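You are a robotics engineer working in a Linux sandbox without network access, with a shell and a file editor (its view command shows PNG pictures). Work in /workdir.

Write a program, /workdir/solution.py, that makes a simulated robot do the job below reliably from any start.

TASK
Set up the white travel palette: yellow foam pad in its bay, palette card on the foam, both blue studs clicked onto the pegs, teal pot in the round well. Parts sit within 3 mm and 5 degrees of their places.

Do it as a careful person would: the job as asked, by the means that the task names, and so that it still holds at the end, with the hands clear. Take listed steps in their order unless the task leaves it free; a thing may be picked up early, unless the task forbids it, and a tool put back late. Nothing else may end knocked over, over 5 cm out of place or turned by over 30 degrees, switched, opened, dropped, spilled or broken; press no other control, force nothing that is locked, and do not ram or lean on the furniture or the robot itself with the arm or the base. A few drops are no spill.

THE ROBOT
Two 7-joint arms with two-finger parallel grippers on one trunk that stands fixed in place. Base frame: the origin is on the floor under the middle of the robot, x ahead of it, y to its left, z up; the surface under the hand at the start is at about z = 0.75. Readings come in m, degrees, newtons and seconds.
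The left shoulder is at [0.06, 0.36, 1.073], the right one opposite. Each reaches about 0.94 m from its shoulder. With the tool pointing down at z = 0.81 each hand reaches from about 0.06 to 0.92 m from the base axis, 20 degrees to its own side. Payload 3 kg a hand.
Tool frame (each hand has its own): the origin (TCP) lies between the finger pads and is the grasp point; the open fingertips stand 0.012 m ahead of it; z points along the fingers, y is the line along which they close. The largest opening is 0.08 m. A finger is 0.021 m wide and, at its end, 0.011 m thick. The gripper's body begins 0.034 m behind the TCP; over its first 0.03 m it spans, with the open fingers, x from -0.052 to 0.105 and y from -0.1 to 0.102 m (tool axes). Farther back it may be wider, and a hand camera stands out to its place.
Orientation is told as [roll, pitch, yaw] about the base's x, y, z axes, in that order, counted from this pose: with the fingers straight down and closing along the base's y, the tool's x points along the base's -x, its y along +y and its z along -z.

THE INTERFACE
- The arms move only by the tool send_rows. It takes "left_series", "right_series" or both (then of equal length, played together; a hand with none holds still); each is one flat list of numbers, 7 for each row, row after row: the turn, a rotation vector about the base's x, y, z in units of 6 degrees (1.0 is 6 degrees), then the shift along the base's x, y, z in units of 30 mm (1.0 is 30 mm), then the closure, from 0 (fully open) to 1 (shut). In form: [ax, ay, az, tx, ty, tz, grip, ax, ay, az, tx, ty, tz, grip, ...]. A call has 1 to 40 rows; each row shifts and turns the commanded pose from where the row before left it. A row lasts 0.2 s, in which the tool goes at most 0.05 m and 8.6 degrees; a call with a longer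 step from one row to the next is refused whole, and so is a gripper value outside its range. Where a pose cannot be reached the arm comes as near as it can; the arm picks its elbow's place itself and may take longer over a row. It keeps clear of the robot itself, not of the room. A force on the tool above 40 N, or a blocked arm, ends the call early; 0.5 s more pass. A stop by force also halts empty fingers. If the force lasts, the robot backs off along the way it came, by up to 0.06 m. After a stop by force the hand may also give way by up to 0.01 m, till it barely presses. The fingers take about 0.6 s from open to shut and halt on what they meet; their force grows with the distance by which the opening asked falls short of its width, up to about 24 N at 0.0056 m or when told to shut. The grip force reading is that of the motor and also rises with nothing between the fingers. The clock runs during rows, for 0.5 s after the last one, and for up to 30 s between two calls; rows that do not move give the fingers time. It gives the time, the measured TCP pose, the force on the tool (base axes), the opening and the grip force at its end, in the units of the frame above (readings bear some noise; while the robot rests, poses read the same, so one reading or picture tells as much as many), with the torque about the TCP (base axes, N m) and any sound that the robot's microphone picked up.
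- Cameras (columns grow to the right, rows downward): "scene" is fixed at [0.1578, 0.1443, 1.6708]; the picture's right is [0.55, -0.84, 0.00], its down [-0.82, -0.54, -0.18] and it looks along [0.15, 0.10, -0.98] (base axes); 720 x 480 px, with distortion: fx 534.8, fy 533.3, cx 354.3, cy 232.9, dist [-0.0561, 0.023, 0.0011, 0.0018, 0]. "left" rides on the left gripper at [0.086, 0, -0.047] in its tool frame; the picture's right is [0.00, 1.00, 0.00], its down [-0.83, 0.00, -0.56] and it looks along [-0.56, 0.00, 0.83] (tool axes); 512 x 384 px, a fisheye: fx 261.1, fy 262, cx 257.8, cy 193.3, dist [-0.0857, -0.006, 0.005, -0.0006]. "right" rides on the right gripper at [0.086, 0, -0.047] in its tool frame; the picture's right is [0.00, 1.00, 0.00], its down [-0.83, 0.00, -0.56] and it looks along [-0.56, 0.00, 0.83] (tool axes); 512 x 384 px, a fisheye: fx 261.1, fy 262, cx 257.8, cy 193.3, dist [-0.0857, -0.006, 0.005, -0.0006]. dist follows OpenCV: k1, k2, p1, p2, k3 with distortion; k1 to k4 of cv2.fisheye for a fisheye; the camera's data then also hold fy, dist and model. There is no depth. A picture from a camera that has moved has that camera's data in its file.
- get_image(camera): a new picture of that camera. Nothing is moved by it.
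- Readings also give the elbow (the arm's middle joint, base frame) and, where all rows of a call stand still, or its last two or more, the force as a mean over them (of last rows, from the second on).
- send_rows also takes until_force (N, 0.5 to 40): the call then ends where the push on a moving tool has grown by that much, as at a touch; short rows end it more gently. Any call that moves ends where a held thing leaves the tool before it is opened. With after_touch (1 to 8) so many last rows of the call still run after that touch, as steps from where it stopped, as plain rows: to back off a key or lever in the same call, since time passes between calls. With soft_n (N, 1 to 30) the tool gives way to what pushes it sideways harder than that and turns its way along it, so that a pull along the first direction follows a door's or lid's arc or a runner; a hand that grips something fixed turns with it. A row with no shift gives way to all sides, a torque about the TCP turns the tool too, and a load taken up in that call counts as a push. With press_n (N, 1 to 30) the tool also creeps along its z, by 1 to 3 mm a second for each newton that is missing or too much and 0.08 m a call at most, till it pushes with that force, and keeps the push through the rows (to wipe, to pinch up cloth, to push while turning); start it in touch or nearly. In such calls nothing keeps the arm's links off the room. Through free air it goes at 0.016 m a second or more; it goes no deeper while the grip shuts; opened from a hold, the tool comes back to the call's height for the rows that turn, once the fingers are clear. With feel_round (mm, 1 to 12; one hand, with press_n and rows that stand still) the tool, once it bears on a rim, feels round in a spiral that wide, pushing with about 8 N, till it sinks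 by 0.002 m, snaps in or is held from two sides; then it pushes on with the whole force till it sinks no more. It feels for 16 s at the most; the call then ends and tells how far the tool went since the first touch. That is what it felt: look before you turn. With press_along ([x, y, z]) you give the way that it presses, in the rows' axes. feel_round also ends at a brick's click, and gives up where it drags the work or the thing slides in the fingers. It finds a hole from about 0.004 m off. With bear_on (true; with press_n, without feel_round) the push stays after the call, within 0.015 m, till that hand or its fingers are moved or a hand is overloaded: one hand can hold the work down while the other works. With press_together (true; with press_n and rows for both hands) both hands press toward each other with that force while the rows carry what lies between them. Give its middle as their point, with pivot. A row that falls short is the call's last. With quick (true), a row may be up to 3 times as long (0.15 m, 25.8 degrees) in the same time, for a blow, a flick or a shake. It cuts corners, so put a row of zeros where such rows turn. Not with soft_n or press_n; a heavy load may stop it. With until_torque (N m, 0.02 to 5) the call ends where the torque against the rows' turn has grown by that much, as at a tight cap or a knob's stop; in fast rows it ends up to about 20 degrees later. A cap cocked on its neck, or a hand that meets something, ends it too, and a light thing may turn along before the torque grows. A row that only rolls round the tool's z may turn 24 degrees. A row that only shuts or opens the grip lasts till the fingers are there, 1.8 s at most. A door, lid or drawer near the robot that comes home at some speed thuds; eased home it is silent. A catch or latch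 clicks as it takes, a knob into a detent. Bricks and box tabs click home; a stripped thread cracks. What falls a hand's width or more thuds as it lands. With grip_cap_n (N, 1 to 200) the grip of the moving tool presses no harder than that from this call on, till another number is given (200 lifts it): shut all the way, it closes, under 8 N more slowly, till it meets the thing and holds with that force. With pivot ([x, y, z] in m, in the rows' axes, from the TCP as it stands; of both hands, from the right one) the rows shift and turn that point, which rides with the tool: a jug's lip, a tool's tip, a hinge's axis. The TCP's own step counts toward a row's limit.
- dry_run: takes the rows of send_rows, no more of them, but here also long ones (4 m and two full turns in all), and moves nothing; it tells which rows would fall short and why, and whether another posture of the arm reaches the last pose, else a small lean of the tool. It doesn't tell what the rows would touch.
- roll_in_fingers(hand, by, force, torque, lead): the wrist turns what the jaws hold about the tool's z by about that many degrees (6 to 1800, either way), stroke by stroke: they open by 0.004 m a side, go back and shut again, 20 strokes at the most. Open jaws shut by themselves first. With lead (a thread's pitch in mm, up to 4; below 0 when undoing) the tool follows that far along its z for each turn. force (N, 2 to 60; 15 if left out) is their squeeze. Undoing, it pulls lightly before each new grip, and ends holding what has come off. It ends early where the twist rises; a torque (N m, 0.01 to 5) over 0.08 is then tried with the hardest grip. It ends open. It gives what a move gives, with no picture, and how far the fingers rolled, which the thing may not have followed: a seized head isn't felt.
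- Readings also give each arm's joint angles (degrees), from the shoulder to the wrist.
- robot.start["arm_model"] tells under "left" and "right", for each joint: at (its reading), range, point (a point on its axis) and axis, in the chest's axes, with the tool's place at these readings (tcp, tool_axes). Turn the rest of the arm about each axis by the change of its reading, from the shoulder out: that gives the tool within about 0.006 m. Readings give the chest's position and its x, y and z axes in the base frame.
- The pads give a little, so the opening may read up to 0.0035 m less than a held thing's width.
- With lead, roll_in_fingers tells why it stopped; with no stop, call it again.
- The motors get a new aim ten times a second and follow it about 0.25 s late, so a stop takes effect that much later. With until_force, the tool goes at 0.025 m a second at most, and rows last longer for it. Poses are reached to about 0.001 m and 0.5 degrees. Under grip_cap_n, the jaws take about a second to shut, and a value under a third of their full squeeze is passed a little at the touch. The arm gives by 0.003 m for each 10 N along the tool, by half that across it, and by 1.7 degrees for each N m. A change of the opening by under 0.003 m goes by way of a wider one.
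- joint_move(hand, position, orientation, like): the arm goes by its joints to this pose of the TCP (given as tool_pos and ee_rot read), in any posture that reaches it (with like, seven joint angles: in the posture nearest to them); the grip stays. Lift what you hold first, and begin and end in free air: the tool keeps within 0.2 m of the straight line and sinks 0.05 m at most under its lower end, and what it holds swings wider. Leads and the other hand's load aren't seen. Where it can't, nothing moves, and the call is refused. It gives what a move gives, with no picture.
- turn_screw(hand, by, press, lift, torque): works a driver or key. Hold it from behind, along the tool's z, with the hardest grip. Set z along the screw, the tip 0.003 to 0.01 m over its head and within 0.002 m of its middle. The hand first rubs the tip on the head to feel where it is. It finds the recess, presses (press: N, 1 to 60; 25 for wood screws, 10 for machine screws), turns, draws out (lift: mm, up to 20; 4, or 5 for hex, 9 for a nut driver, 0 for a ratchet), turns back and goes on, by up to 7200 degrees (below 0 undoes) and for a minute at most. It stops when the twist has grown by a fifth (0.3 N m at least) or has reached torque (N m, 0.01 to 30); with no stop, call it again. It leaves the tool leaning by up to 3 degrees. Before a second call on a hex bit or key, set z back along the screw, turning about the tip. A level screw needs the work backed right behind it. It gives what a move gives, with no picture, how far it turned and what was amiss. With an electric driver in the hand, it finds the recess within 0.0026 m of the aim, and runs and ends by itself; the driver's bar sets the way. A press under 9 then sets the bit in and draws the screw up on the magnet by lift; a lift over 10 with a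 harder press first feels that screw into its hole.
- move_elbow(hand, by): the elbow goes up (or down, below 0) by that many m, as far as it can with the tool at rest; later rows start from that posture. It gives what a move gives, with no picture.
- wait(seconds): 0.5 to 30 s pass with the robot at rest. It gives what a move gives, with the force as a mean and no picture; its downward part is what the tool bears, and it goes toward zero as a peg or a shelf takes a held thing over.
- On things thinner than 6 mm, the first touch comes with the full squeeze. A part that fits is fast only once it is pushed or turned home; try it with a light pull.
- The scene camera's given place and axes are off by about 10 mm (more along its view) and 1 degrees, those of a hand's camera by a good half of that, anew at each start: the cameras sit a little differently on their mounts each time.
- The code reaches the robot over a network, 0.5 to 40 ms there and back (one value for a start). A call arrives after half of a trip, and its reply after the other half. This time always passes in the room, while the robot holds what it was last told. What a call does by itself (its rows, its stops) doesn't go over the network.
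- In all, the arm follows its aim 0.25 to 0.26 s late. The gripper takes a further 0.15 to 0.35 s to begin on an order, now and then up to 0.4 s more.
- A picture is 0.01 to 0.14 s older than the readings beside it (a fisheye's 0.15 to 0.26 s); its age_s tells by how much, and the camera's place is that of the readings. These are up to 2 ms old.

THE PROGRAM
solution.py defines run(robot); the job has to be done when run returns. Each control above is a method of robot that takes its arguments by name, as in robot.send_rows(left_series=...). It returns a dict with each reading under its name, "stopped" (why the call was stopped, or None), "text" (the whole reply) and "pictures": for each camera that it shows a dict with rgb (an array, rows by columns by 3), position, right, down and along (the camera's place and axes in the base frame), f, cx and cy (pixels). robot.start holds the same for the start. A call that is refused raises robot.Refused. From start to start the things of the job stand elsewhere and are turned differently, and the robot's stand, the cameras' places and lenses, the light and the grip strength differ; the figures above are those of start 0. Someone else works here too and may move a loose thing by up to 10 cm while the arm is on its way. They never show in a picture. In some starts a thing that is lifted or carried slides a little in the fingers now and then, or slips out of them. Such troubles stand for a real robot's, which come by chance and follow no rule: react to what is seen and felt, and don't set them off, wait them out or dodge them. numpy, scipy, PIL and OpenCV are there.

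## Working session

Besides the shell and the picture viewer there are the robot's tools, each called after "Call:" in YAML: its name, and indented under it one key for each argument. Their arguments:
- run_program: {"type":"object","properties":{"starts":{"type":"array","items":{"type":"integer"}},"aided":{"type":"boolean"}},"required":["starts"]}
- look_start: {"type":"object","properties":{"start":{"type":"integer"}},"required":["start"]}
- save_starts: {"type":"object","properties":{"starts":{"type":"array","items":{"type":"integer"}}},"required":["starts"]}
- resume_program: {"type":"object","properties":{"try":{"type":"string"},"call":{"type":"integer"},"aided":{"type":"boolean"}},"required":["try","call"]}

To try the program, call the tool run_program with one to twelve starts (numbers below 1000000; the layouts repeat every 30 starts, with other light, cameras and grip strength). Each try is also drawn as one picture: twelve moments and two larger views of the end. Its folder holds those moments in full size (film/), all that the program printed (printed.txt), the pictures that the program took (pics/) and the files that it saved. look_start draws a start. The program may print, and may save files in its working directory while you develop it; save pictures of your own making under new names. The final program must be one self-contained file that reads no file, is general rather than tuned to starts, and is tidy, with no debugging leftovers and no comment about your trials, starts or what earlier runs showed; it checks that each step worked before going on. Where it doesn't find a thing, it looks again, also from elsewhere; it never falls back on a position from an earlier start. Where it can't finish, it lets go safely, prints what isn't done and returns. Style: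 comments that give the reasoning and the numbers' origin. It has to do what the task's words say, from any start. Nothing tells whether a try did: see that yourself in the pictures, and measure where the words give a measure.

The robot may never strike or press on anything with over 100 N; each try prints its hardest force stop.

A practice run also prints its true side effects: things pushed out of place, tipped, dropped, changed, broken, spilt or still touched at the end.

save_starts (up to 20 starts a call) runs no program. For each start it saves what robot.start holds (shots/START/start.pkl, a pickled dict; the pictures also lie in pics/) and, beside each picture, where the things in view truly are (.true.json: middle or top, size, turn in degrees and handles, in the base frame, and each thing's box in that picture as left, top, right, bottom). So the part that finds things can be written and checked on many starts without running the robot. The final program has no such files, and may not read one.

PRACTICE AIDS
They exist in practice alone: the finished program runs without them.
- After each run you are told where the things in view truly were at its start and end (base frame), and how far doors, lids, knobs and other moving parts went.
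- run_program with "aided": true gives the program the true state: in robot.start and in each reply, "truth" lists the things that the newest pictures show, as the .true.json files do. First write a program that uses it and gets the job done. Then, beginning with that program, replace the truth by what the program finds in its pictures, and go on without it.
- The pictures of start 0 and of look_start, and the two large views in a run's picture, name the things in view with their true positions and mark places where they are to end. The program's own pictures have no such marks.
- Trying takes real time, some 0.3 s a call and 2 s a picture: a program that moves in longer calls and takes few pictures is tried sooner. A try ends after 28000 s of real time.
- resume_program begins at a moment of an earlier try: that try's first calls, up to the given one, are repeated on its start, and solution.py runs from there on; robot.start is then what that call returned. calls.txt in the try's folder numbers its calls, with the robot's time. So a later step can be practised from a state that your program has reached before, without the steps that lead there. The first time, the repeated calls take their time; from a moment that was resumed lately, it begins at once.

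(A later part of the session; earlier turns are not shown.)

Call:
run_program:
  starts: [149,150,154,155,156,158,159,160,161,162,164,165]
  aided: true

```text
start 149: the program ran to its end; ended at 121 s after 52 calls; force stops 0; side effects: none; picture: runs/026_start149/film.png
truly, at the start (base frame, m): travel palette middle [0.349, 0.303, 0.761], turned 77.0 degrees; yellow foam pad middle [0.397, 0.637, 0.762], turned 167.0 degrees; palette card middle [0.535, 0.43, 0.759], turned 16.0 degrees; teal water pot middle [0.455, 0.296, 0.765], turned -4.0 degrees; blue press stud middle [0.382, 0.442, 0.757], turned -97.0 degrees; pad rest middle [0.4, 0.542, 0.757], turned -90.0 degrees; model crate middle [0.6, 0.065, 0.767], turned -78.0 degrees; model barrel middle [0.578, 0.138, 0.77], turned -90.0 degrees; bottle cap middle [0.595, -0.115, 0.808], turned -82.0 degrees; palette lid middle [0.657, 0.518, 0.756], turned -87.0 degrees; model pillar middle [0.71, 0.075, 0.779], turned -65.0 degrees; model wall middle [0.675, 0.162, 0.77], turned -66.0 degrees; light flesh paint bottle middle [0.595, -0.115, 0.784], turned -82.0 degrees; work mat middle [0.645, 0.16, 0.751], turned -90.0 degrees; model altar middle [0.615, 0.24, 0.766], turned -118.0 degrees; model tower middle [0.705, 0.255, 0.788], turned -90.0 degrees
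truly, at the end (base frame, m): travel palette middle [0.349, 0.303, 0.761], turned 77.0 degrees; yellow foam pad middle [0.397, 0.637, 0.762], turned 167.0 degrees; palette card middle [0.535, 0.43, 0.759], turned 16.0 degrees; teal water pot middle [0.423, 0.264, 0.765], turned -7.0 degrees; blue press stud middle [0.382, 0.442, 0.757], turned -97.0 degrees; model altar middle [0.615, 0.24, 0.766], turned -118.0 degrees; model barrel middle [0.578, 0.138, 0.77], turned -90.0 degrees; pad rest middle [0.4, 0.542, 0.757], turned -90.0 degrees; model tower middle [0.705, 0.255, 0.788], turned -90.0 degrees; work mat middle [0.645, 0.16, 0.751], turned -90.0 degrees; model wall middle [0.675, 0.162, 0.77], turned -66.0 degrees; model crate middle [0.6, 0.065, 0.767], turned -78.0 degrees
Not done: foam pad in its bay, card on the foam, stud on the outer peg, stud on the inner peg, pot in the well (the palette is not to be seen).
pictures 21 robot s 120.6 real s 221

start 150: the program ran to its end; ended at 437 s after 239 calls; force stops 0; side effects: none; picture: runs/026_start150/film.png
truly, at the start (base frame, m): travel palette middle [0.34, 0.152, 0.761], turned 95.0 degrees; yellow foam pad middle [0.295, 0.429, 0.761], turned -175.0 degrees; palette card middle [0.428, 0.476, 0.75], turned 0.0 degrees; teal water pot middle [0.47, 0.171, 0.766], turned -63.0 degrees; blue press stud middle [0.444, 0.341, 0.757], turned 100.0 degrees; blue press stud middle [0.425, 0.083, 0.757], turned 59.0 degrees; model tower middle [0.637, 0.114, 0.788], turned -92.0 degrees; model altar middle [0.547, 0.102, 0.766], turned -120.0 degrees; model barrel middle [0.506, 0.001, 0.77], turned -92.0 degrees; model wall middle [0.604, 0.022, 0.77], turned -68.0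 degrees; work mat middle [0.574, 0.021, 0.751], turned -92.0 degrees; model crate middle [0.526, -0.073, 0.767], turned -80.0 degrees; model pillar middle [0.636, -0.067, 0.779], turned -67.0 degrees; pad rest middle [0.35, 0.37, 0.757], turned -89.0 degrees; palette lid middle [0.6, 0.365, 0.756], turned -89.0 degrees; bottle cap middle [0.545, -0.265, 0.808], turned -82.0 degrees
truly, at the end (base frame, m): travel palette middle [0.34, 0.151, 0.761], turned 95.0 degrees; yellow foam pad middle [0.342, 0.129, 0.761], turned -85.0 degrees; palette card middle [0.341, 0.129, 0.764], turned -85.0 degrees; teal water pot middle [0.333, 0.23, 0.771], turned -57.0 degrees; blue press stud middle [0.347, 0.066, 0.772], turned 60.0 degrees; blue press stud middle [0.336, 0.193, 0.772], turned 57.0 degrees; pad rest middle [0.35, 0.37, 0.757], turned -89.0 degrees; model altar middle [0.547, 0.102, 0.766], turned -120.0 degrees; model barrel middle [0.506, 0.001, 0.77], turned -92.0 degrees; work mat middle [0.574, 0.021, 0.751], turned -92.0 degrees; model crate middle [0.526, -0.073, 0.767], turned -80.0 degrees; model tower middle [0.637, 0.114, 0.788], turned -92.0 degrees; model wall middle [0.604, 0.022, 0.77], turned -68.0 degrees; bottle cap middle [0.545, -0.265, 0.808], turned -82.0 degrees; palette lid middle [0.6, 0.365, 0.756], turned -89.0 degrees; light flesh paint bottle middle [0.545, -0.265, 0.784], turned -82.0 degrees
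pictures 63 robot s 436.6 real s 596

start 154: the program ran to its end; ended at 548 s after 306 calls; force stops 1, the hardest at 40 N; side effects: none; picture: runs/026_start154/film.png
truly, at the start (base frame, m): travel palette middle [0.363, 0.104, 0.761], turned -82.0 degrees; yellow foam pad middle [0.441, 0.434, 0.761], turned 42.0 degrees; palette card middle [0.484, 0.215, 0.75], turned 81.0 degrees; teal water pot middle [0.472, 0.102, 0.765], turned 9.0 degrees; blue press stud middle [0.373, 0.258, 0.757], turned -54.0 degrees; blue press stud middle [0.387, -0.054, 0.757], turned 170.0 degrees; model barrel middle [0.578, -0.062, 0.77], turned -90.0 degrees; model altar middle [0.615, 0.04, 0.766], turned -118.0 degrees; model tower middle [0.705, 0.055, 0.788], turned -90.0 degrees; model wall middle [0.675, -0.038, 0.77], turned -66.0 degrees; work mat middle [0.645, -0.04, 0.751], turned -90.0 degrees; model crate middle [0.6, -0.135, 0.767], turned -78.0 degrees; model pillar middle [0.71, -0.125, 0.779], turned -65.0 degrees; pad rest middle [0.406, 0.348, 0.757], turned -94.0 degrees; bottle cap middle [0.595, -0.315, 0.808], turned -82.0 degrees; light flesh paint bottle middle [0.595, -0.315, 0.784], turned -82.0 degrees
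truly, at the end (base frame, m): travel palette middle [0.362, 0.105, 0.761], turned -82.0 degrees; yellow foam pad middle [0.359, 0.127, 0.761], turned -82.0 degrees; palette card middle [0.36, 0.127, 0.764], turned 98.0 degrees; teal water pot middle [0.373, 0.026, 0.771], turned -4.0 degrees; blue press stud middle [0.35, 0.19, 0.772], turned -60.0 degrees; blue press stud middle [0.368, 0.063, 0.772], turned 171.0 degrees; pad rest middle [0.406, 0.348, 0.757], turned -94.0 degrees; model altar middle [0.615, 0.04, 0.766], turned -118.0 degrees; model barrel middle [0.578, -0.062, 0.77], turned -90.0 degrees; bottle cap middle [0.595, -0.315, 0.808], turned -82.0 degrees; work mat middle [0.645, -0.04, 0.751], turned -90.0 degrees; model crate middle [0.6, -0.135, 0.767], turned -78.0 degrees; model tower middle [0.705, 0.055, 0.788], turned -90.0 degrees; model wall middle [0.675, -0.038, 0.77], turned -66.0 degrees; light flesh paint bottle middle [0.595, -0.315, 0.784], turned -82.0 degrees; palette lid middle [0.65, 0.315, 0.756], turned -89.0 degrees
pictures 84 robot s 547.5 real s 724

start 155: the program ran to its end; ended at 521 s after 310 calls; force stops 0; side effects: none; picture: runs/026_start155/film.png
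truly, at the start (base frame, m): travel palette middle [0.62, 0.176, 0.761], turned -90.0 degrees; yellow foam pad middle [0.597, 0.431, 0.753], turned -174.0 degrees; palette card middle [0.787, 0.368, 0.757], turned -112.0 degrees; teal water pot middle [0.679, -0.068, 0.765], turned -32.0 degrees; blue press stud middle [0.727, 0.249, 0.757], turned 44.0 degrees; blue press stud middle [0.77, 0.15, 0.757], turned 169.0 degrees; pad rest middle [0.65, 0.342, 0.757], turned -90.0 degrees; round battlement middle [0.44, 0.578, 0.749], turned 0.0 degrees; blue capped turret middle [0.364, 0.64, 0.761], turned 0.0 degrees; model barrel middle [0.828, -0.062, 0.77], turned -90.0 degrees
truly, at the end (base frame, m): travel palette middle [0.571, 0.149, 0.761], turned -81.0 degrees; yellow foam pad middle [0.568, 0.171, 0.761], turned 99.0 degrees; palette card middle [0.567, 0.171, 0.764], turned -81.0 degrees; teal water pot middle [0.584, 0.071, 0.771], turned -23.0 degrees; blue press stud middle [0.558, 0.234, 0.772], turned 47.0 degrees; blue press stud middle [0.578, 0.107, 0.772], turned 164.0 degrees; pad rest middle [0.65, 0.342, 0.757], turned -90.0 degrees; model altar middle [0.865, 0.04, 0.766], turned -118.0 degrees; model barrel middle [0.828, -0.062, 0.77], turned -90.0 degrees; top desk drawer unit drawer middle [0.698, 0.26, 0.537], slid to 0.0 (shut 0.0, open 0.315); work mat middle [0.895, -0.04, 0.751], turned -90.0 degrees; model tower middle [0.955, 0.055, 0.788], turned -90.0 degrees; model crate middle [0.85, -0.135, 0.767], turned -78.0 degrees; model wall middle [0.925, -0.038, 0.77], turned -66.0 degrees; palette lid middle [0.946, 0.297, 0.756], turned -83.0 degrees
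truly, parts that move: top desk drawer unit drawer slides from 0 (shut) to 315 (open) mm: 0 at the start, 0 to 0 on the way, 0 at the end; second desk drawer unit drawer slides from 0 (shut) to 315 (open) mm: 0 at the start, 0 to 0 on the way, 0 at the end
pictures 89 robot s 520.7 real s 652

start 156: the program ran to its end; ended at 378 s after 223 calls; force stops 0; side effects: none; picture: runs/026_start156/film.png
truly, at the start (base frame, m): travel palette middle [0.629, 0.164, 0.761], turned -88.0 degrees; yellow foam pad middle [0.768, 0.196, 0.754], turned 152.0 degrees; palette card middle [0.758, 0.207, 0.75], turned -72.0 degrees; teal water pot middle [0.759, 0.035, 0.765], turned 127.0 degrees; blue press stud middle [0.588, 0.387, 0.757], turned -173.0 degrees; blue press stud middle [0.626, 0.317, 0.757], turned 100.0 degrees; pad rest middle [0.7, 0.392, 0.757], turned -90.0 degrees; round battlement middle [0.49, 0.628, 0.749], turned 0.0 degrees
truly, at the end (base frame, m): travel palette middle [0.612, 0.112, 0.761], turned -88.0 degrees; yellow foam pad middle [0.611, 0.134, 0.761], turned 92.0 degrees; palette card middle [0.61, 0.135, 0.764], turned -88.0 degrees; teal water pot middle [0.615, 0.034, 0.771], turned 122.0 degrees; blue press stud middle [0.608, 0.198, 0.772], turned 174.0 degrees; blue press stud middle [0.613, 0.07, 0.772], turned 80.0 degrees; pad rest middle [0.7, 0.392, 0.757], turned -90.0 degrees; model barrel middle [0.878, -0.012, 0.77], turned -90.0 degrees; model altar middle [0.915, 0.09, 0.766], turned -118.0 degrees; model crate middle [0.9, -0.085, 0.767], turned -78.0 degrees; work mat middle [0.945, 0.01, 0.751], turned -90.0 degrees; top desk drawer unit drawer middle [0.748, 0.31, 0.537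], slid to 0.0 (shut 0.0, open 0.315); model wall middle [0.975, 0.012, 0.77], turned -66.0 degrees; model tower middle [1.005, 0.105, 0.788], turned -90.0 degrees; palette lid middle [0.95, 0.365, 0.756], turned -89.0 degrees
truly, parts that move: top desk drawer unit drawer slides from 0 (shut) to 315 (open) mm: 0 at the start, 0 to 0 on the way, 0 at the end; second desk drawer unit drawer slides from 0 (shut) to 315 (open) mm: 0 at the start, 0 to 0 on the way, 0 at the end
pictures 67 robot s 377.9 real s 525

start 158: the program ran to its end; ended at 532 s after 301 calls; force stops 0; side effects: none; picture: runs/026_start158/film.png
truly, at the start (base frame, m): travel palette middle [0.623, 0.167, 0.761], turned -88.0 degrees; yellow foam pad middle [0.811, 0.372, 0.761], turned -85.0 degrees; palette card middle [0.736, 0.142, 0.75], turned -119.0 degrees; teal water pot middle [0.578, -0.03, 0.765], turned -168.0 degrees; blue press stud middle [0.54, 0.241, 0.757], turned -32.0 degrees; blue press stud middle [0.745, 0.264, 0.757], turned 160.0 degrees; model barrel middle [0.828, -0.062, 0.77], turned -90.0 degrees; model crate middle [0.85, -0.135, 0.767], turned -78.0 degrees; model altar middle [0.865, 0.04, 0.766], turned -118.0 degrees; work mat middle [0.895, -0.04, 0.751], turned -90.0 degrees; model wall middle [0.925, -0.038, 0.77], turned -66.0 degrees; pad rest middle [0.65, 0.342, 0.757], turned -90.0 degrees; model tower middle [0.955, 0.055, 0.788], turned -90.0 degrees; round battlement middle [0.44, 0.578, 0.749], turned 0.0 degrees; bottle cap middle [0.845, -0.315, 0.808], turned -82.0 degrees; model pillar middle [0.96, -0.125, 0.779], turned -65.0 degrees
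truly, at the end (base frame, m): travel palette middle [0.605, 0.104, 0.761], turned -92.0 degrees; yellow foam pad middle [0.606, 0.126, 0.761], turned -92.0 degrees; palette card middle [0.606, 0.126, 0.764], turned -91.0 degrees; teal water pot middle [0.603, 0.025, 0.771], turned -162.0 degrees; blue press stud middle [0.607, 0.19, 0.772], turned -34.0 degrees; blue press stud middle [0.604, 0.062, 0.772], turned 151.0 degrees; pad rest middle [0.65, 0.342, 0.757], turned -90.0 degrees; model altar middle [0.865, 0.04, 0.766], turned -118.0 degrees; model barrel middle [0.828, -0.062, 0.77], turned -90.0 degrees; work mat middle [0.895, -0.04, 0.751], turned -90.0 degrees; model crate middle [0.85, -0.135, 0.767], turned -78.0 degrees; top desk drawer unit drawer middle [0.698, 0.26, 0.537], slid to 0.0 (shut 0.0, open 0.315); model wall middle [0.925, -0.038, 0.77], turned -66.0 degrees; model tower middle [0.955, 0.055, 0.788], turned -90.0 degrees; palette lid middle [0.94, 0.315, 0.756], turned -83.0 degrees
truly, parts that move: top desk drawer unit drawer slides from 0 (shut) to 315 (open) mm: 0 at the start, 0 to 0 on the way, 0 at the end; second desk drawer unit drawer slides from 0 (shut) to 315 (open) mm: 0 at the start, 0 to 0 on the way, 0 at the end; third desk drawer unit drawer slides from 0 (shut) to 315 (open) mm: 0 at the start, 0 to 0 on the way, 0 at the end
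pictures 83 robot s 532.0 real s 687

start 159: the program ran to its end; ended at 445 s after 273 calls; force stops 0; side effects: none; picture: runs/026_start159/film.png
truly, at the start (base frame, m): travel palette middle [0.602, 0.209, 0.761], turned -82.0 degrees; yellow foam pad middle [0.703, 0.486, 0.767], turned 112.0 degrees; palette card middle [0.761, 0.423, 0.763], turned -168.0 degrees; teal water pot middle [0.73, 0.182, 0.765], turned 46.0 degrees; blue press stud middle [0.738, 0.311, 0.757], turned -12.0 degrees; blue press stud middle [0.657, 0.349, 0.757], turned 22.0 degrees; model barrel middle [0.828, 0.038, 0.77], turned -90.0 degrees; model crate middle [0.85, -0.035, 0.767], turned -78.0 degrees; bottle cap middle [0.845, -0.215, 0.808], turned -82.0 degrees; round battlement middle [0.44, 0.678, 0.749], turned 0.0 degrees; light flesh paint bottle middle [0.845, -0.215, 0.784], turned -82.0 degrees; model altar middle [0.865, 0.14, 0.766], turned -118.0 degrees; work mat middle [0.895, 0.06, 0.751], turned -90.0 degrees; pad rest middle [0.655, 0.451, 0.757], turned -95.0 degrees; model wall middle [0.925, 0.062, 0.77], turned -66.0 degrees; blue capped turret middle [0.364, 0.74, 0.761], turned 0.0 degrees
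truly, at the end (base frame, m): travel palette middle [0.605, 0.153, 0.761], turned -81.0 degrees; yellow foam pad middle [0.601, 0.175, 0.761], turned 99.0 degrees; palette card middle [0.601, 0.176, 0.764], turned 98.0 degrees; teal water pot middle [0.616, 0.076, 0.771], turned 40.0 degrees; blue press stud middle [0.611, 0.112, 0.772], turned -27.0 degrees; blue press stud middle [0.592, 0.238, 0.772], turned 15.0 degrees; model barrel middle [0.828, 0.038, 0.77], turned -90.0 degrees; model altar middle [0.865, 0.14, 0.766], turned -118.0 degrees; pad rest middle [0.655, 0.451, 0.757], turned -95.0 degrees; model crate middle [0.85, -0.035, 0.767], turned -78.0 degrees; work mat middle [0.895, 0.06, 0.751], turned -90.0 degrees; model wall middle [0.925, 0.062, 0.77], turned -66.0 degrees; model tower middle [0.955, 0.155, 0.788], turned -90.0 degrees; top desk drawer unit drawer middle [0.698, 0.36, 0.537], slid to 0.0 (shut 0.0, open 0.315); palette lid middle [0.902, 0.404, 0.756], turned -94.0 degrees; model pillar middle [0.96, -0.025, 0.779], turned -65.0 degrees
truly, parts that move: top desk drawer unit drawer slides from 0 (shut) to 315 (open) mm: 0 at the start, 0 to 0 on the way, 0 at the end; second desk drawer unit drawer slides from 0 (shut) to 315 (open) mm: 0 at the start, 0 to 0 on the way, 0 at the end; third desk drawer unit drawer slides from 0 (shut) to 315 (open) mm: 0 at the start, 0 to 0 on the way, 0 at the end
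pictures 76 robot s 444.7 real s 576

start 160: the program ran to its end; ended at 205 s after 110 calls; force stops 0; side effects: none; picture: runs/026_start160/film.png
truly, at the start (base frame, m): travel palette middle [0.595, 0.191, 0.761], turned -91.0 degrees; yellow foam pad middle [0.826, 0.327, 0.765], turned -164.0 degrees; palette card middle [0.808, 0.219, 0.759], turned 173.0 degrees; teal water pot middle [0.684, 0.133, 0.765], turned 122.0 degrees; blue press stud middle [0.743, 0.119, 0.757], turned -159.0 degrees; blue press stud middle [0.58, 0.462, 0.757], turned -74.0 degrees; pad rest middle [0.65, 0.392, 0.757], turned -90.0 degrees; bottle cap middle [0.845, -0.265, 0.808], turned -82.0 degrees; model crate middle [0.85, -0.085, 0.767], turned -78.0 degrees; light flesh paint bottle middle [0.845, -0.265, 0.784], turned -82.0 degrees; model barrel middle [0.828, -0.012, 0.77], turned -90.0 degrees; round battlement middle [0.44, 0.628, 0.749], turned 0.0 degrees; work mat middle [0.895, 0.01, 0.751], turned -90.0 degrees; model pillar middle [0.96, -0.075, 0.779], turned -65.0 degrees; model wall middle [0.925, 0.012, 0.77], turned -66.0 degrees; blue capped turret middle [0.364, 0.69, 0.761], turned 0.0 degrees
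truly, at the end (base frame, m): travel palette middle [0.55, 0.101, 0.761], turned -82.0 degrees; yellow foam pad middle [0.826, 0.327, 0.765], turned -164.0 degrees; palette card middle [0.808, 0.219, 0.759], turned 173.0 degrees; teal water pot middle [0.684, 0.133, 0.765], turned 122.0 degrees; blue press stud middle [0.743, 0.119, 0.757], turned -159.0 degrees; blue press stud middle [0.58, 0.462, 0.757], turned -74.0 degrees; model barrel middle [0.828, -0.012, 0.77], turned -90.0 degrees; model crate middle [0.85, -0.085, 0.767], turned -78.0 degrees; bottle cap middle [0.845, -0.265, 0.808], turned -82.0 degrees; light flesh paint bottle middle [0.845, -0.265, 0.784], turned -82.0 degrees; model altar middle [0.865, 0.09, 0.766], turned -118.0 degrees; work mat middle [0.895, 0.01, 0.751], turned -90.0 degrees; model wall middle [0.925, 0.012, 0.77], turned -66.0 degrees
truly, parts that move: top desk drawer unit drawer slides from 0 (shut) to 315 (open) mm: 0 at the start, 0 to 0 on the way, 0 at the end; second desk drawer unit drawer slides from 0 (shut) to 315 (open) mm: 0 at the start, 0 to 0 on the way, 0 at the end
Not done: foam pad in its bay, card on the foam, stud on the outer peg, stud on the inner peg, pot in the well (the next part is not to be found).
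pictures 49 robot s 205.4 real s 296

start 161: the program ran to its end; ended at 422 s after 249 calls; force stops 0; side effects: none; picture: runs/026_start161/film.png
truly, at the start (base frame, m): travel palette middle [0.585, 0.099, 0.761], turned -87.0 degrees; yellow foam pad middle [0.702, 0.302, 0.767], turned -71.0 degrees; palette card middle [0.816, 0.165, 0.762], turned -13.0 degrees; teal water pot middle [0.685, 0.101, 0.765], turned -176.0 degrees; blue press stud middle [0.702, 0.198, 0.757], turned -144.0 degrees; blue press stud middle [0.769, 0.355, 0.757], turned -96.0 degrees; pad rest middle [0.643, 0.325, 0.757], turned -115.0 degrees; round battlement middle [0.44, 0.578, 0.749], turned 0.0 degrees; blue capped turret middle [0.364, 0.64, 0.761], turned 0.0 degrees; short castle wall middle [0.442, 0.678, 0.761], turned 94.0 degrees; model barrel middle [0.828, -0.062, 0.77], turned -90.0 degrees; model crate middle [0.85, -0.135, 0.767], turned -78.0 degrees
truly, at the end (base frame, m): travel palette middle [0.585, 0.099, 0.761], turned -87.0 degrees; yellow foam pad middle [0.584, 0.12, 0.761], turned -87.0 degrees; palette card middle [0.584, 0.12, 0.764], turned -87.0 degrees; teal water pot middle [0.59, 0.02, 0.771], turned -180.0 degrees; blue press stud middle [0.58, 0.185, 0.772], turned -140.0 degrees; blue press stud middle [0.587, 0.057, 0.772], turned -105.0 degrees; pad rest middle [0.643, 0.325, 0.757], turned -115.0 degrees; model altar middle [0.865, 0.04, 0.766], turned -118.0 degrees; model barrel middle [0.828, -0.062, 0.77], turned -90.0 degrees; work mat middle [0.895, -0.04, 0.751], turned -90.0 degrees; top desk drawer unit drawer middle [0.698, 0.26, 0.537], slid to 0.0 (shut 0.0, open 0.315); model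 crate middle [0.85, -0.135, 0.767], turned -78.0 degrees; model wall middle [0.925, -0.038, 0.77], turned -66.0 degrees; model tower middle [0.955, 0.055, 0.788], turned -90.0 degrees; palette lid middle [0.929, 0.273, 0.756], turned -92.0 degrees
truly, parts that move: top desk drawer unit drawer slides from 0 (shut) to 315 (open) mm: 0 at the start, 0 to 0 on the way, 0 at the end; second desk drawer unit drawer slides from 0 (shut) to 315 (open) mm: 0 at the start, 0 to 0 on the way, 0 at the end; third desk drawer unit drawer slides from 0 (shut) to 315 (open) mm: 0 at the start, 0 to 0 on the way, 0 at the end
pictures 69 robot s 421.7 real s 527

start 162: the program ran to its end; ended at 181 s after 92 calls; force stops 0; side effects: none; picture: runs/026_start162/film.png
truly, at the start (base frame, m): travel palette middle [0.641, 0.167, 0.761], turned 82.0 degrees; yellow foam pad middle [0.819, 0.229, 0.76], turned 85.0 degrees; palette card middle [0.841, 0.285, 0.761], turned -177.0 degrees; teal water pot middle [0.775, 0.049, 0.765], turned 75.0 degrees; blue press stud middle [0.673, 0.305, 0.757], turned 113.0 degrees; blue press stud middle [0.779, 0.134, 0.757], turned 179.0 degrees; model barrel middle [0.878, -0.012, 0.77], turned -90.0 degrees; model crate middle [0.9, -0.085, 0.767], turned -78.0 degrees; bottle cap middle [0.895, -0.265, 0.808], turned -82.0 degrees; round battlement middle [0.49, 0.628, 0.749], turned 0.0 degrees; light flesh paint bottle middle [0.895, -0.265, 0.784], turned -82.0 degrees; blue capped turret middle [0.414, 0.69, 0.761], turned 0.0 degrees; model altar middle [0.915, 0.09, 0.766], turned -118.0 degrees; work mat middle [0.945, 0.01, 0.751], turned -90.0 degrees
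truly, at the end (base frame, m): travel palette middle [0.641, 0.167, 0.761], turned 82.0 degrees; yellow foam pad middle [0.819, 0.229, 0.76], turned 85.0 degrees; palette card middle [0.841, 0.285, 0.761], turned -177.0 degrees; teal water pot middle [0.775, 0.049, 0.765], turned 75.0 degrees; blue press stud middle [0.673, 0.305, 0.757], turned 113.0 degrees; blue press stud middle [0.779, 0.134, 0.757], turned 179.0 degrees; model barrel middle [0.878, -0.012, 0.77], turned -90.0 degrees; model crate middle [0.9, -0.085, 0.767], turned -78.0 degrees; model altar middle [0.915, 0.09, 0.766], turned -118.0 degrees; work mat middle [0.945, 0.01, 0.751], turned -90.0 degrees; model wall middle [0.975, 0.012, 0.77], turned -66.0 degrees; bottle cap middle [0.895, -0.265, 0.808], turned -82.0 degrees; model tower middle [1.005, 0.105, 0.788], turned -90.0 degrees; light flesh paint bottle middle [0.895, -0.265, 0.784], turned -82.0 degrees; model pillar middle [1.01, -0.075, 0.779], turned -65.0 degrees
truly, parts that move: third desk drawer unit drawer slides from 0 (shut) to 315 (open) mm: 0 at the start, 0 to 0 on the way, 0 at the end
Not done: foam pad in its bay, card on the foam, stud on the outer peg, stud on the inner peg, pot in the well (the next part is not to be found).
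pictures 40 robot s 181.3 real s 266

start 164: the program ran to its end; ended at 558 s after 314 calls; force stops 0; side effects: none; picture: runs/026_start164/film.png
truly, at the start (base frame, m): travel palette middle [0.64, 0.186, 0.761], turned -95.0 degrees; yellow foam pad middle [0.805, 0.362, 0.761], turned 169.0 degrees; palette card middle [0.733, 0.486, 0.758], turned 46.0 degrees; teal water pot middle [0.781, 0.27, 0.765], turned -128.0 degrees; blue press stud middle [0.559, 0.38, 0.757], turned -26.0 degrees; blue press stud middle [0.778, 0.188, 0.757], turned 105.0 degrees; round battlement middle [0.44, 0.628, 0.749], turned 0.0 degrees; blue capped turret middle [0.364, 0.69, 0.761], turned 0.0 degrees; short castle wall middle [0.442, 0.728, 0.761], turned 94.0 degrees; gate pier middle [0.368, 0.76, 0.767], turned 7.0 degrees; pad rest middle [0.663, 0.393, 0.757], turned -85.0 degrees; castle base middle [0.19, 0.695, 0.752], turned 0.0 degrees
truly, at the end (base frame, m): travel palette middle [0.64, 0.187, 0.761], turned -95.0 degrees; yellow foam pad middle [0.643, 0.208, 0.761], turned 85.0 degrees; palette card middle [0.642, 0.208, 0.764], turned 85.0 degrees; teal water pot middle [0.633, 0.108, 0.771], turned -140.0 degrees; blue press stud middle [0.648, 0.272, 0.772], turned -32.0 degrees; blue press stud middle [0.637, 0.145, 0.772], turned 100.0 degrees; pad rest middle [0.663, 0.393, 0.757], turned -85.0 degrees; model altar middle [0.865, 0.09, 0.766], turned -118.0 degrees; model barrel middle [0.828, -0.012, 0.77], turned -90.0 degrees; work mat middle [0.895, 0.01, 0.751], turned -90.0 degrees; top desk drawer unit drawer middle [0.698, 0.31, 0.537], slid to 0.0 (shut 0.0, open 0.315); model tower middle [0.955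, 0.105, 0.788], turned -90.0 degrees; model wall middle [0.925, 0.012, 0.77], turned -66.0 degrees; palette lid middle [0.937, 0.362, 0.756], turned -91.0 degrees; model pillar middle [0.96, -0.075, 0.779], turned -65.0 degrees; second desk drawer unit drawer middle [0.698, 0.31, 0.441], slid to 0.0 (shut 0.0, open 0.315)
truly, parts that move: top desk drawer unit drawer slides from 0 (shut) to 315 (open) mm: 0 at the start, 0 to 0 on the way, 0 at the end; second desk drawer unit drawer slides from 0 (shut) to 315 (open) mm: 0 at the start, 0 to 0 on the way, 0 at the end; third desk drawer unit drawer slides from 0 (shut) to 315 (open) mm: 0 at the start, 0 to 0 on the way, 0 at the end
pictures 89 robot s 558.3 real s 714

start 165: the program ran to its end; ended at 386 s after 230 calls; force stops 0; side effects: none; picture: runs/026_start165/film.png
truly, at the start (base frame, m): travel palette middle [0.642, 0.182, 0.761], turned 93.0 degrees; yellow foam pad middle [0.76, 0.35, 0.768], turned 94.0 degrees; palette card middle [0.761, 0.369, 0.764], turned 59.0 degrees; teal water pot middle [0.754, 0.154, 0.765], turned -95.0 degrees; blue press stud middle [0.788, 0.24, 0.757], turned -8.0 degrees; blue press stud middle [0.738, 0.023, 0.757], turned -135.0 degrees; round battlement middle [0.49, 0.628, 0.749], turned 0.0 degrees; blue capped turret middle [0.414, 0.69, 0.761], turned 0.0 degrees; pad rest middle [0.7, 0.392, 0.757], turned -90.0 degrees; short castle wall middle [0.492, 0.728, 0.761], turned 94.0 degrees; castle base middle [0.24, 0.695, 0.752], turned 0.0 degrees; gate pier middle [0.418, 0.76, 0.767], turned 7.0 degrees; model barrel middle [0.878, -0.012, 0.77], turned -90.0 degrees
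truly, at the end (base frame, m): travel palette middle [0.642, 0.183, 0.761], turned 93.0 degrees; yellow foam pad middle [0.643, 0.161, 0.761], turned 93.0 degrees; palette card middle [0.643, 0.161, 0.764], turned 93.0 degrees; teal water pot middle [0.637, 0.262, 0.771], turned -95.0 degrees; blue press stud middle [0.646, 0.097, 0.772], turned -23.0 degrees; blue press stud middle [0.64, 0.225, 0.772], turned -116.0 degrees; pad rest middle [0.7, 0.392, 0.757], turned -90.0 degrees; model altar middle [0.915, 0.09, 0.766], turned -118.0 degrees; model barrel middle [0.878, -0.012, 0.77], turned -90.0 degrees; top desk drawer unit drawer middle [0.748, 0.31, 0.537], slid to 0.0 (shut 0.0, open 0.315); work mat middle [0.945, 0.01, 0.751], turned -90.0 degrees; palette lid middle [0.95, 0.365, 0.756], turned -89.0 degrees; model tower middle [1.005, 0.105, 0.788], turned -90.0 degrees; model crate middle [0.9, -0.085, 0.767], turned -78.0 degrees; model wall middle [0.975, 0.012, 0.77], turned -66.0 degrees
truly, parts that move: top desk drawer unit drawer slides from 0 (shut) to 315 (open) mm: 0 at the start, 0 to 0 on the way, 0 at the end; second desk drawer unit drawer slides from 0 (shut) to 315 (open) mm: 0 at the start, 0 to 0 on the way, 0 at the end
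pictures 65 robot s 386.1 real s 508
```

```bash
cd /workdir && ls && ls runs | tail -15 && wc -l src/*.py && cat dev/ev.sh dev/lg.sh
```

```text
__pycache__
dev
pics
runs
shots
solution.py
src
start0
025_start65
025_start68
025_start97
026_start149
026_start150
026_start154
026_start155
026_start156
026_start158
026_start159
026_start160
026_start161
026_start162
026_start164
026_start165
  244 src/10_base.py
  479 src/20_sight.py
  360 src/30_bench.py
  131 src/40_grip.py
  335 src/50_job.py
 1549 total
#!/bin/bash
# notable events only
for r in "$@"; do echo "== $r"; grep -E 'advance [a-z]|(hover|push_in|seat|palette_stays) -> False|!!|set_down$|LANDED| drag [a-z]|SHORT|ELBOW|right_up [a-z]|passed its limit|thud|pop|find_palette$|blocked|Traceback|settle False|left the tool' /workdir/runs/$r/log.txt | sed -E 's/ +/ /g; s/\[ /[/g; s/advance (foam|card|pot).*/\1/; s/advance stud on the (.....).*/\1/; s/ -> False/-/; s/!! Lost in /!/; s/\* stopped.*left the tool.*/SLIP/; s/^\[([0-9]+)\.[0-9]\] (foam|card|pot|outer|inner)$/\1:\2/; s/^\[[0-9.]+\] //; s/LANDED [a-z ]*/@/; s/\. / /g; s/\.\]/]/; s/ \[0\.7[0-9]*, 0\.[0-9]*\]//' | cut -c1-60 | tr '\n' ' ' | sed -E 's/ +/ /g' | cut -c1-${W:-900}; echo; done
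#!/bin/bash
# dev/lg.sh RUN from_t to_t : compact log
awk -v a=${2:-0} -v b=${3:-99999} '{t=substr($0,2,6)+0; if (t>=a && t<=b) print}' /workdir/runs/$1/log.txt | grep -v -E 'ready_to_seat$|locate|^\S+ +\S* +choose_grip [a-z]|close_up [a-z]|pick -> True|let_go$|ready_to_seat -> True|  pick [a-z]|free_spot [a-z]|jaws (6|8|3|2|4)[0-9]\.|inspect$' | sed -E 's/stopped in row [0-9]+ \(left hand\): the force on the tool changed by as muc?h? */touch /; s/ +/ /g; s/\[ /[/g; s/ p-?0\.0 r-?0\.0//' | cut -c1-170
```

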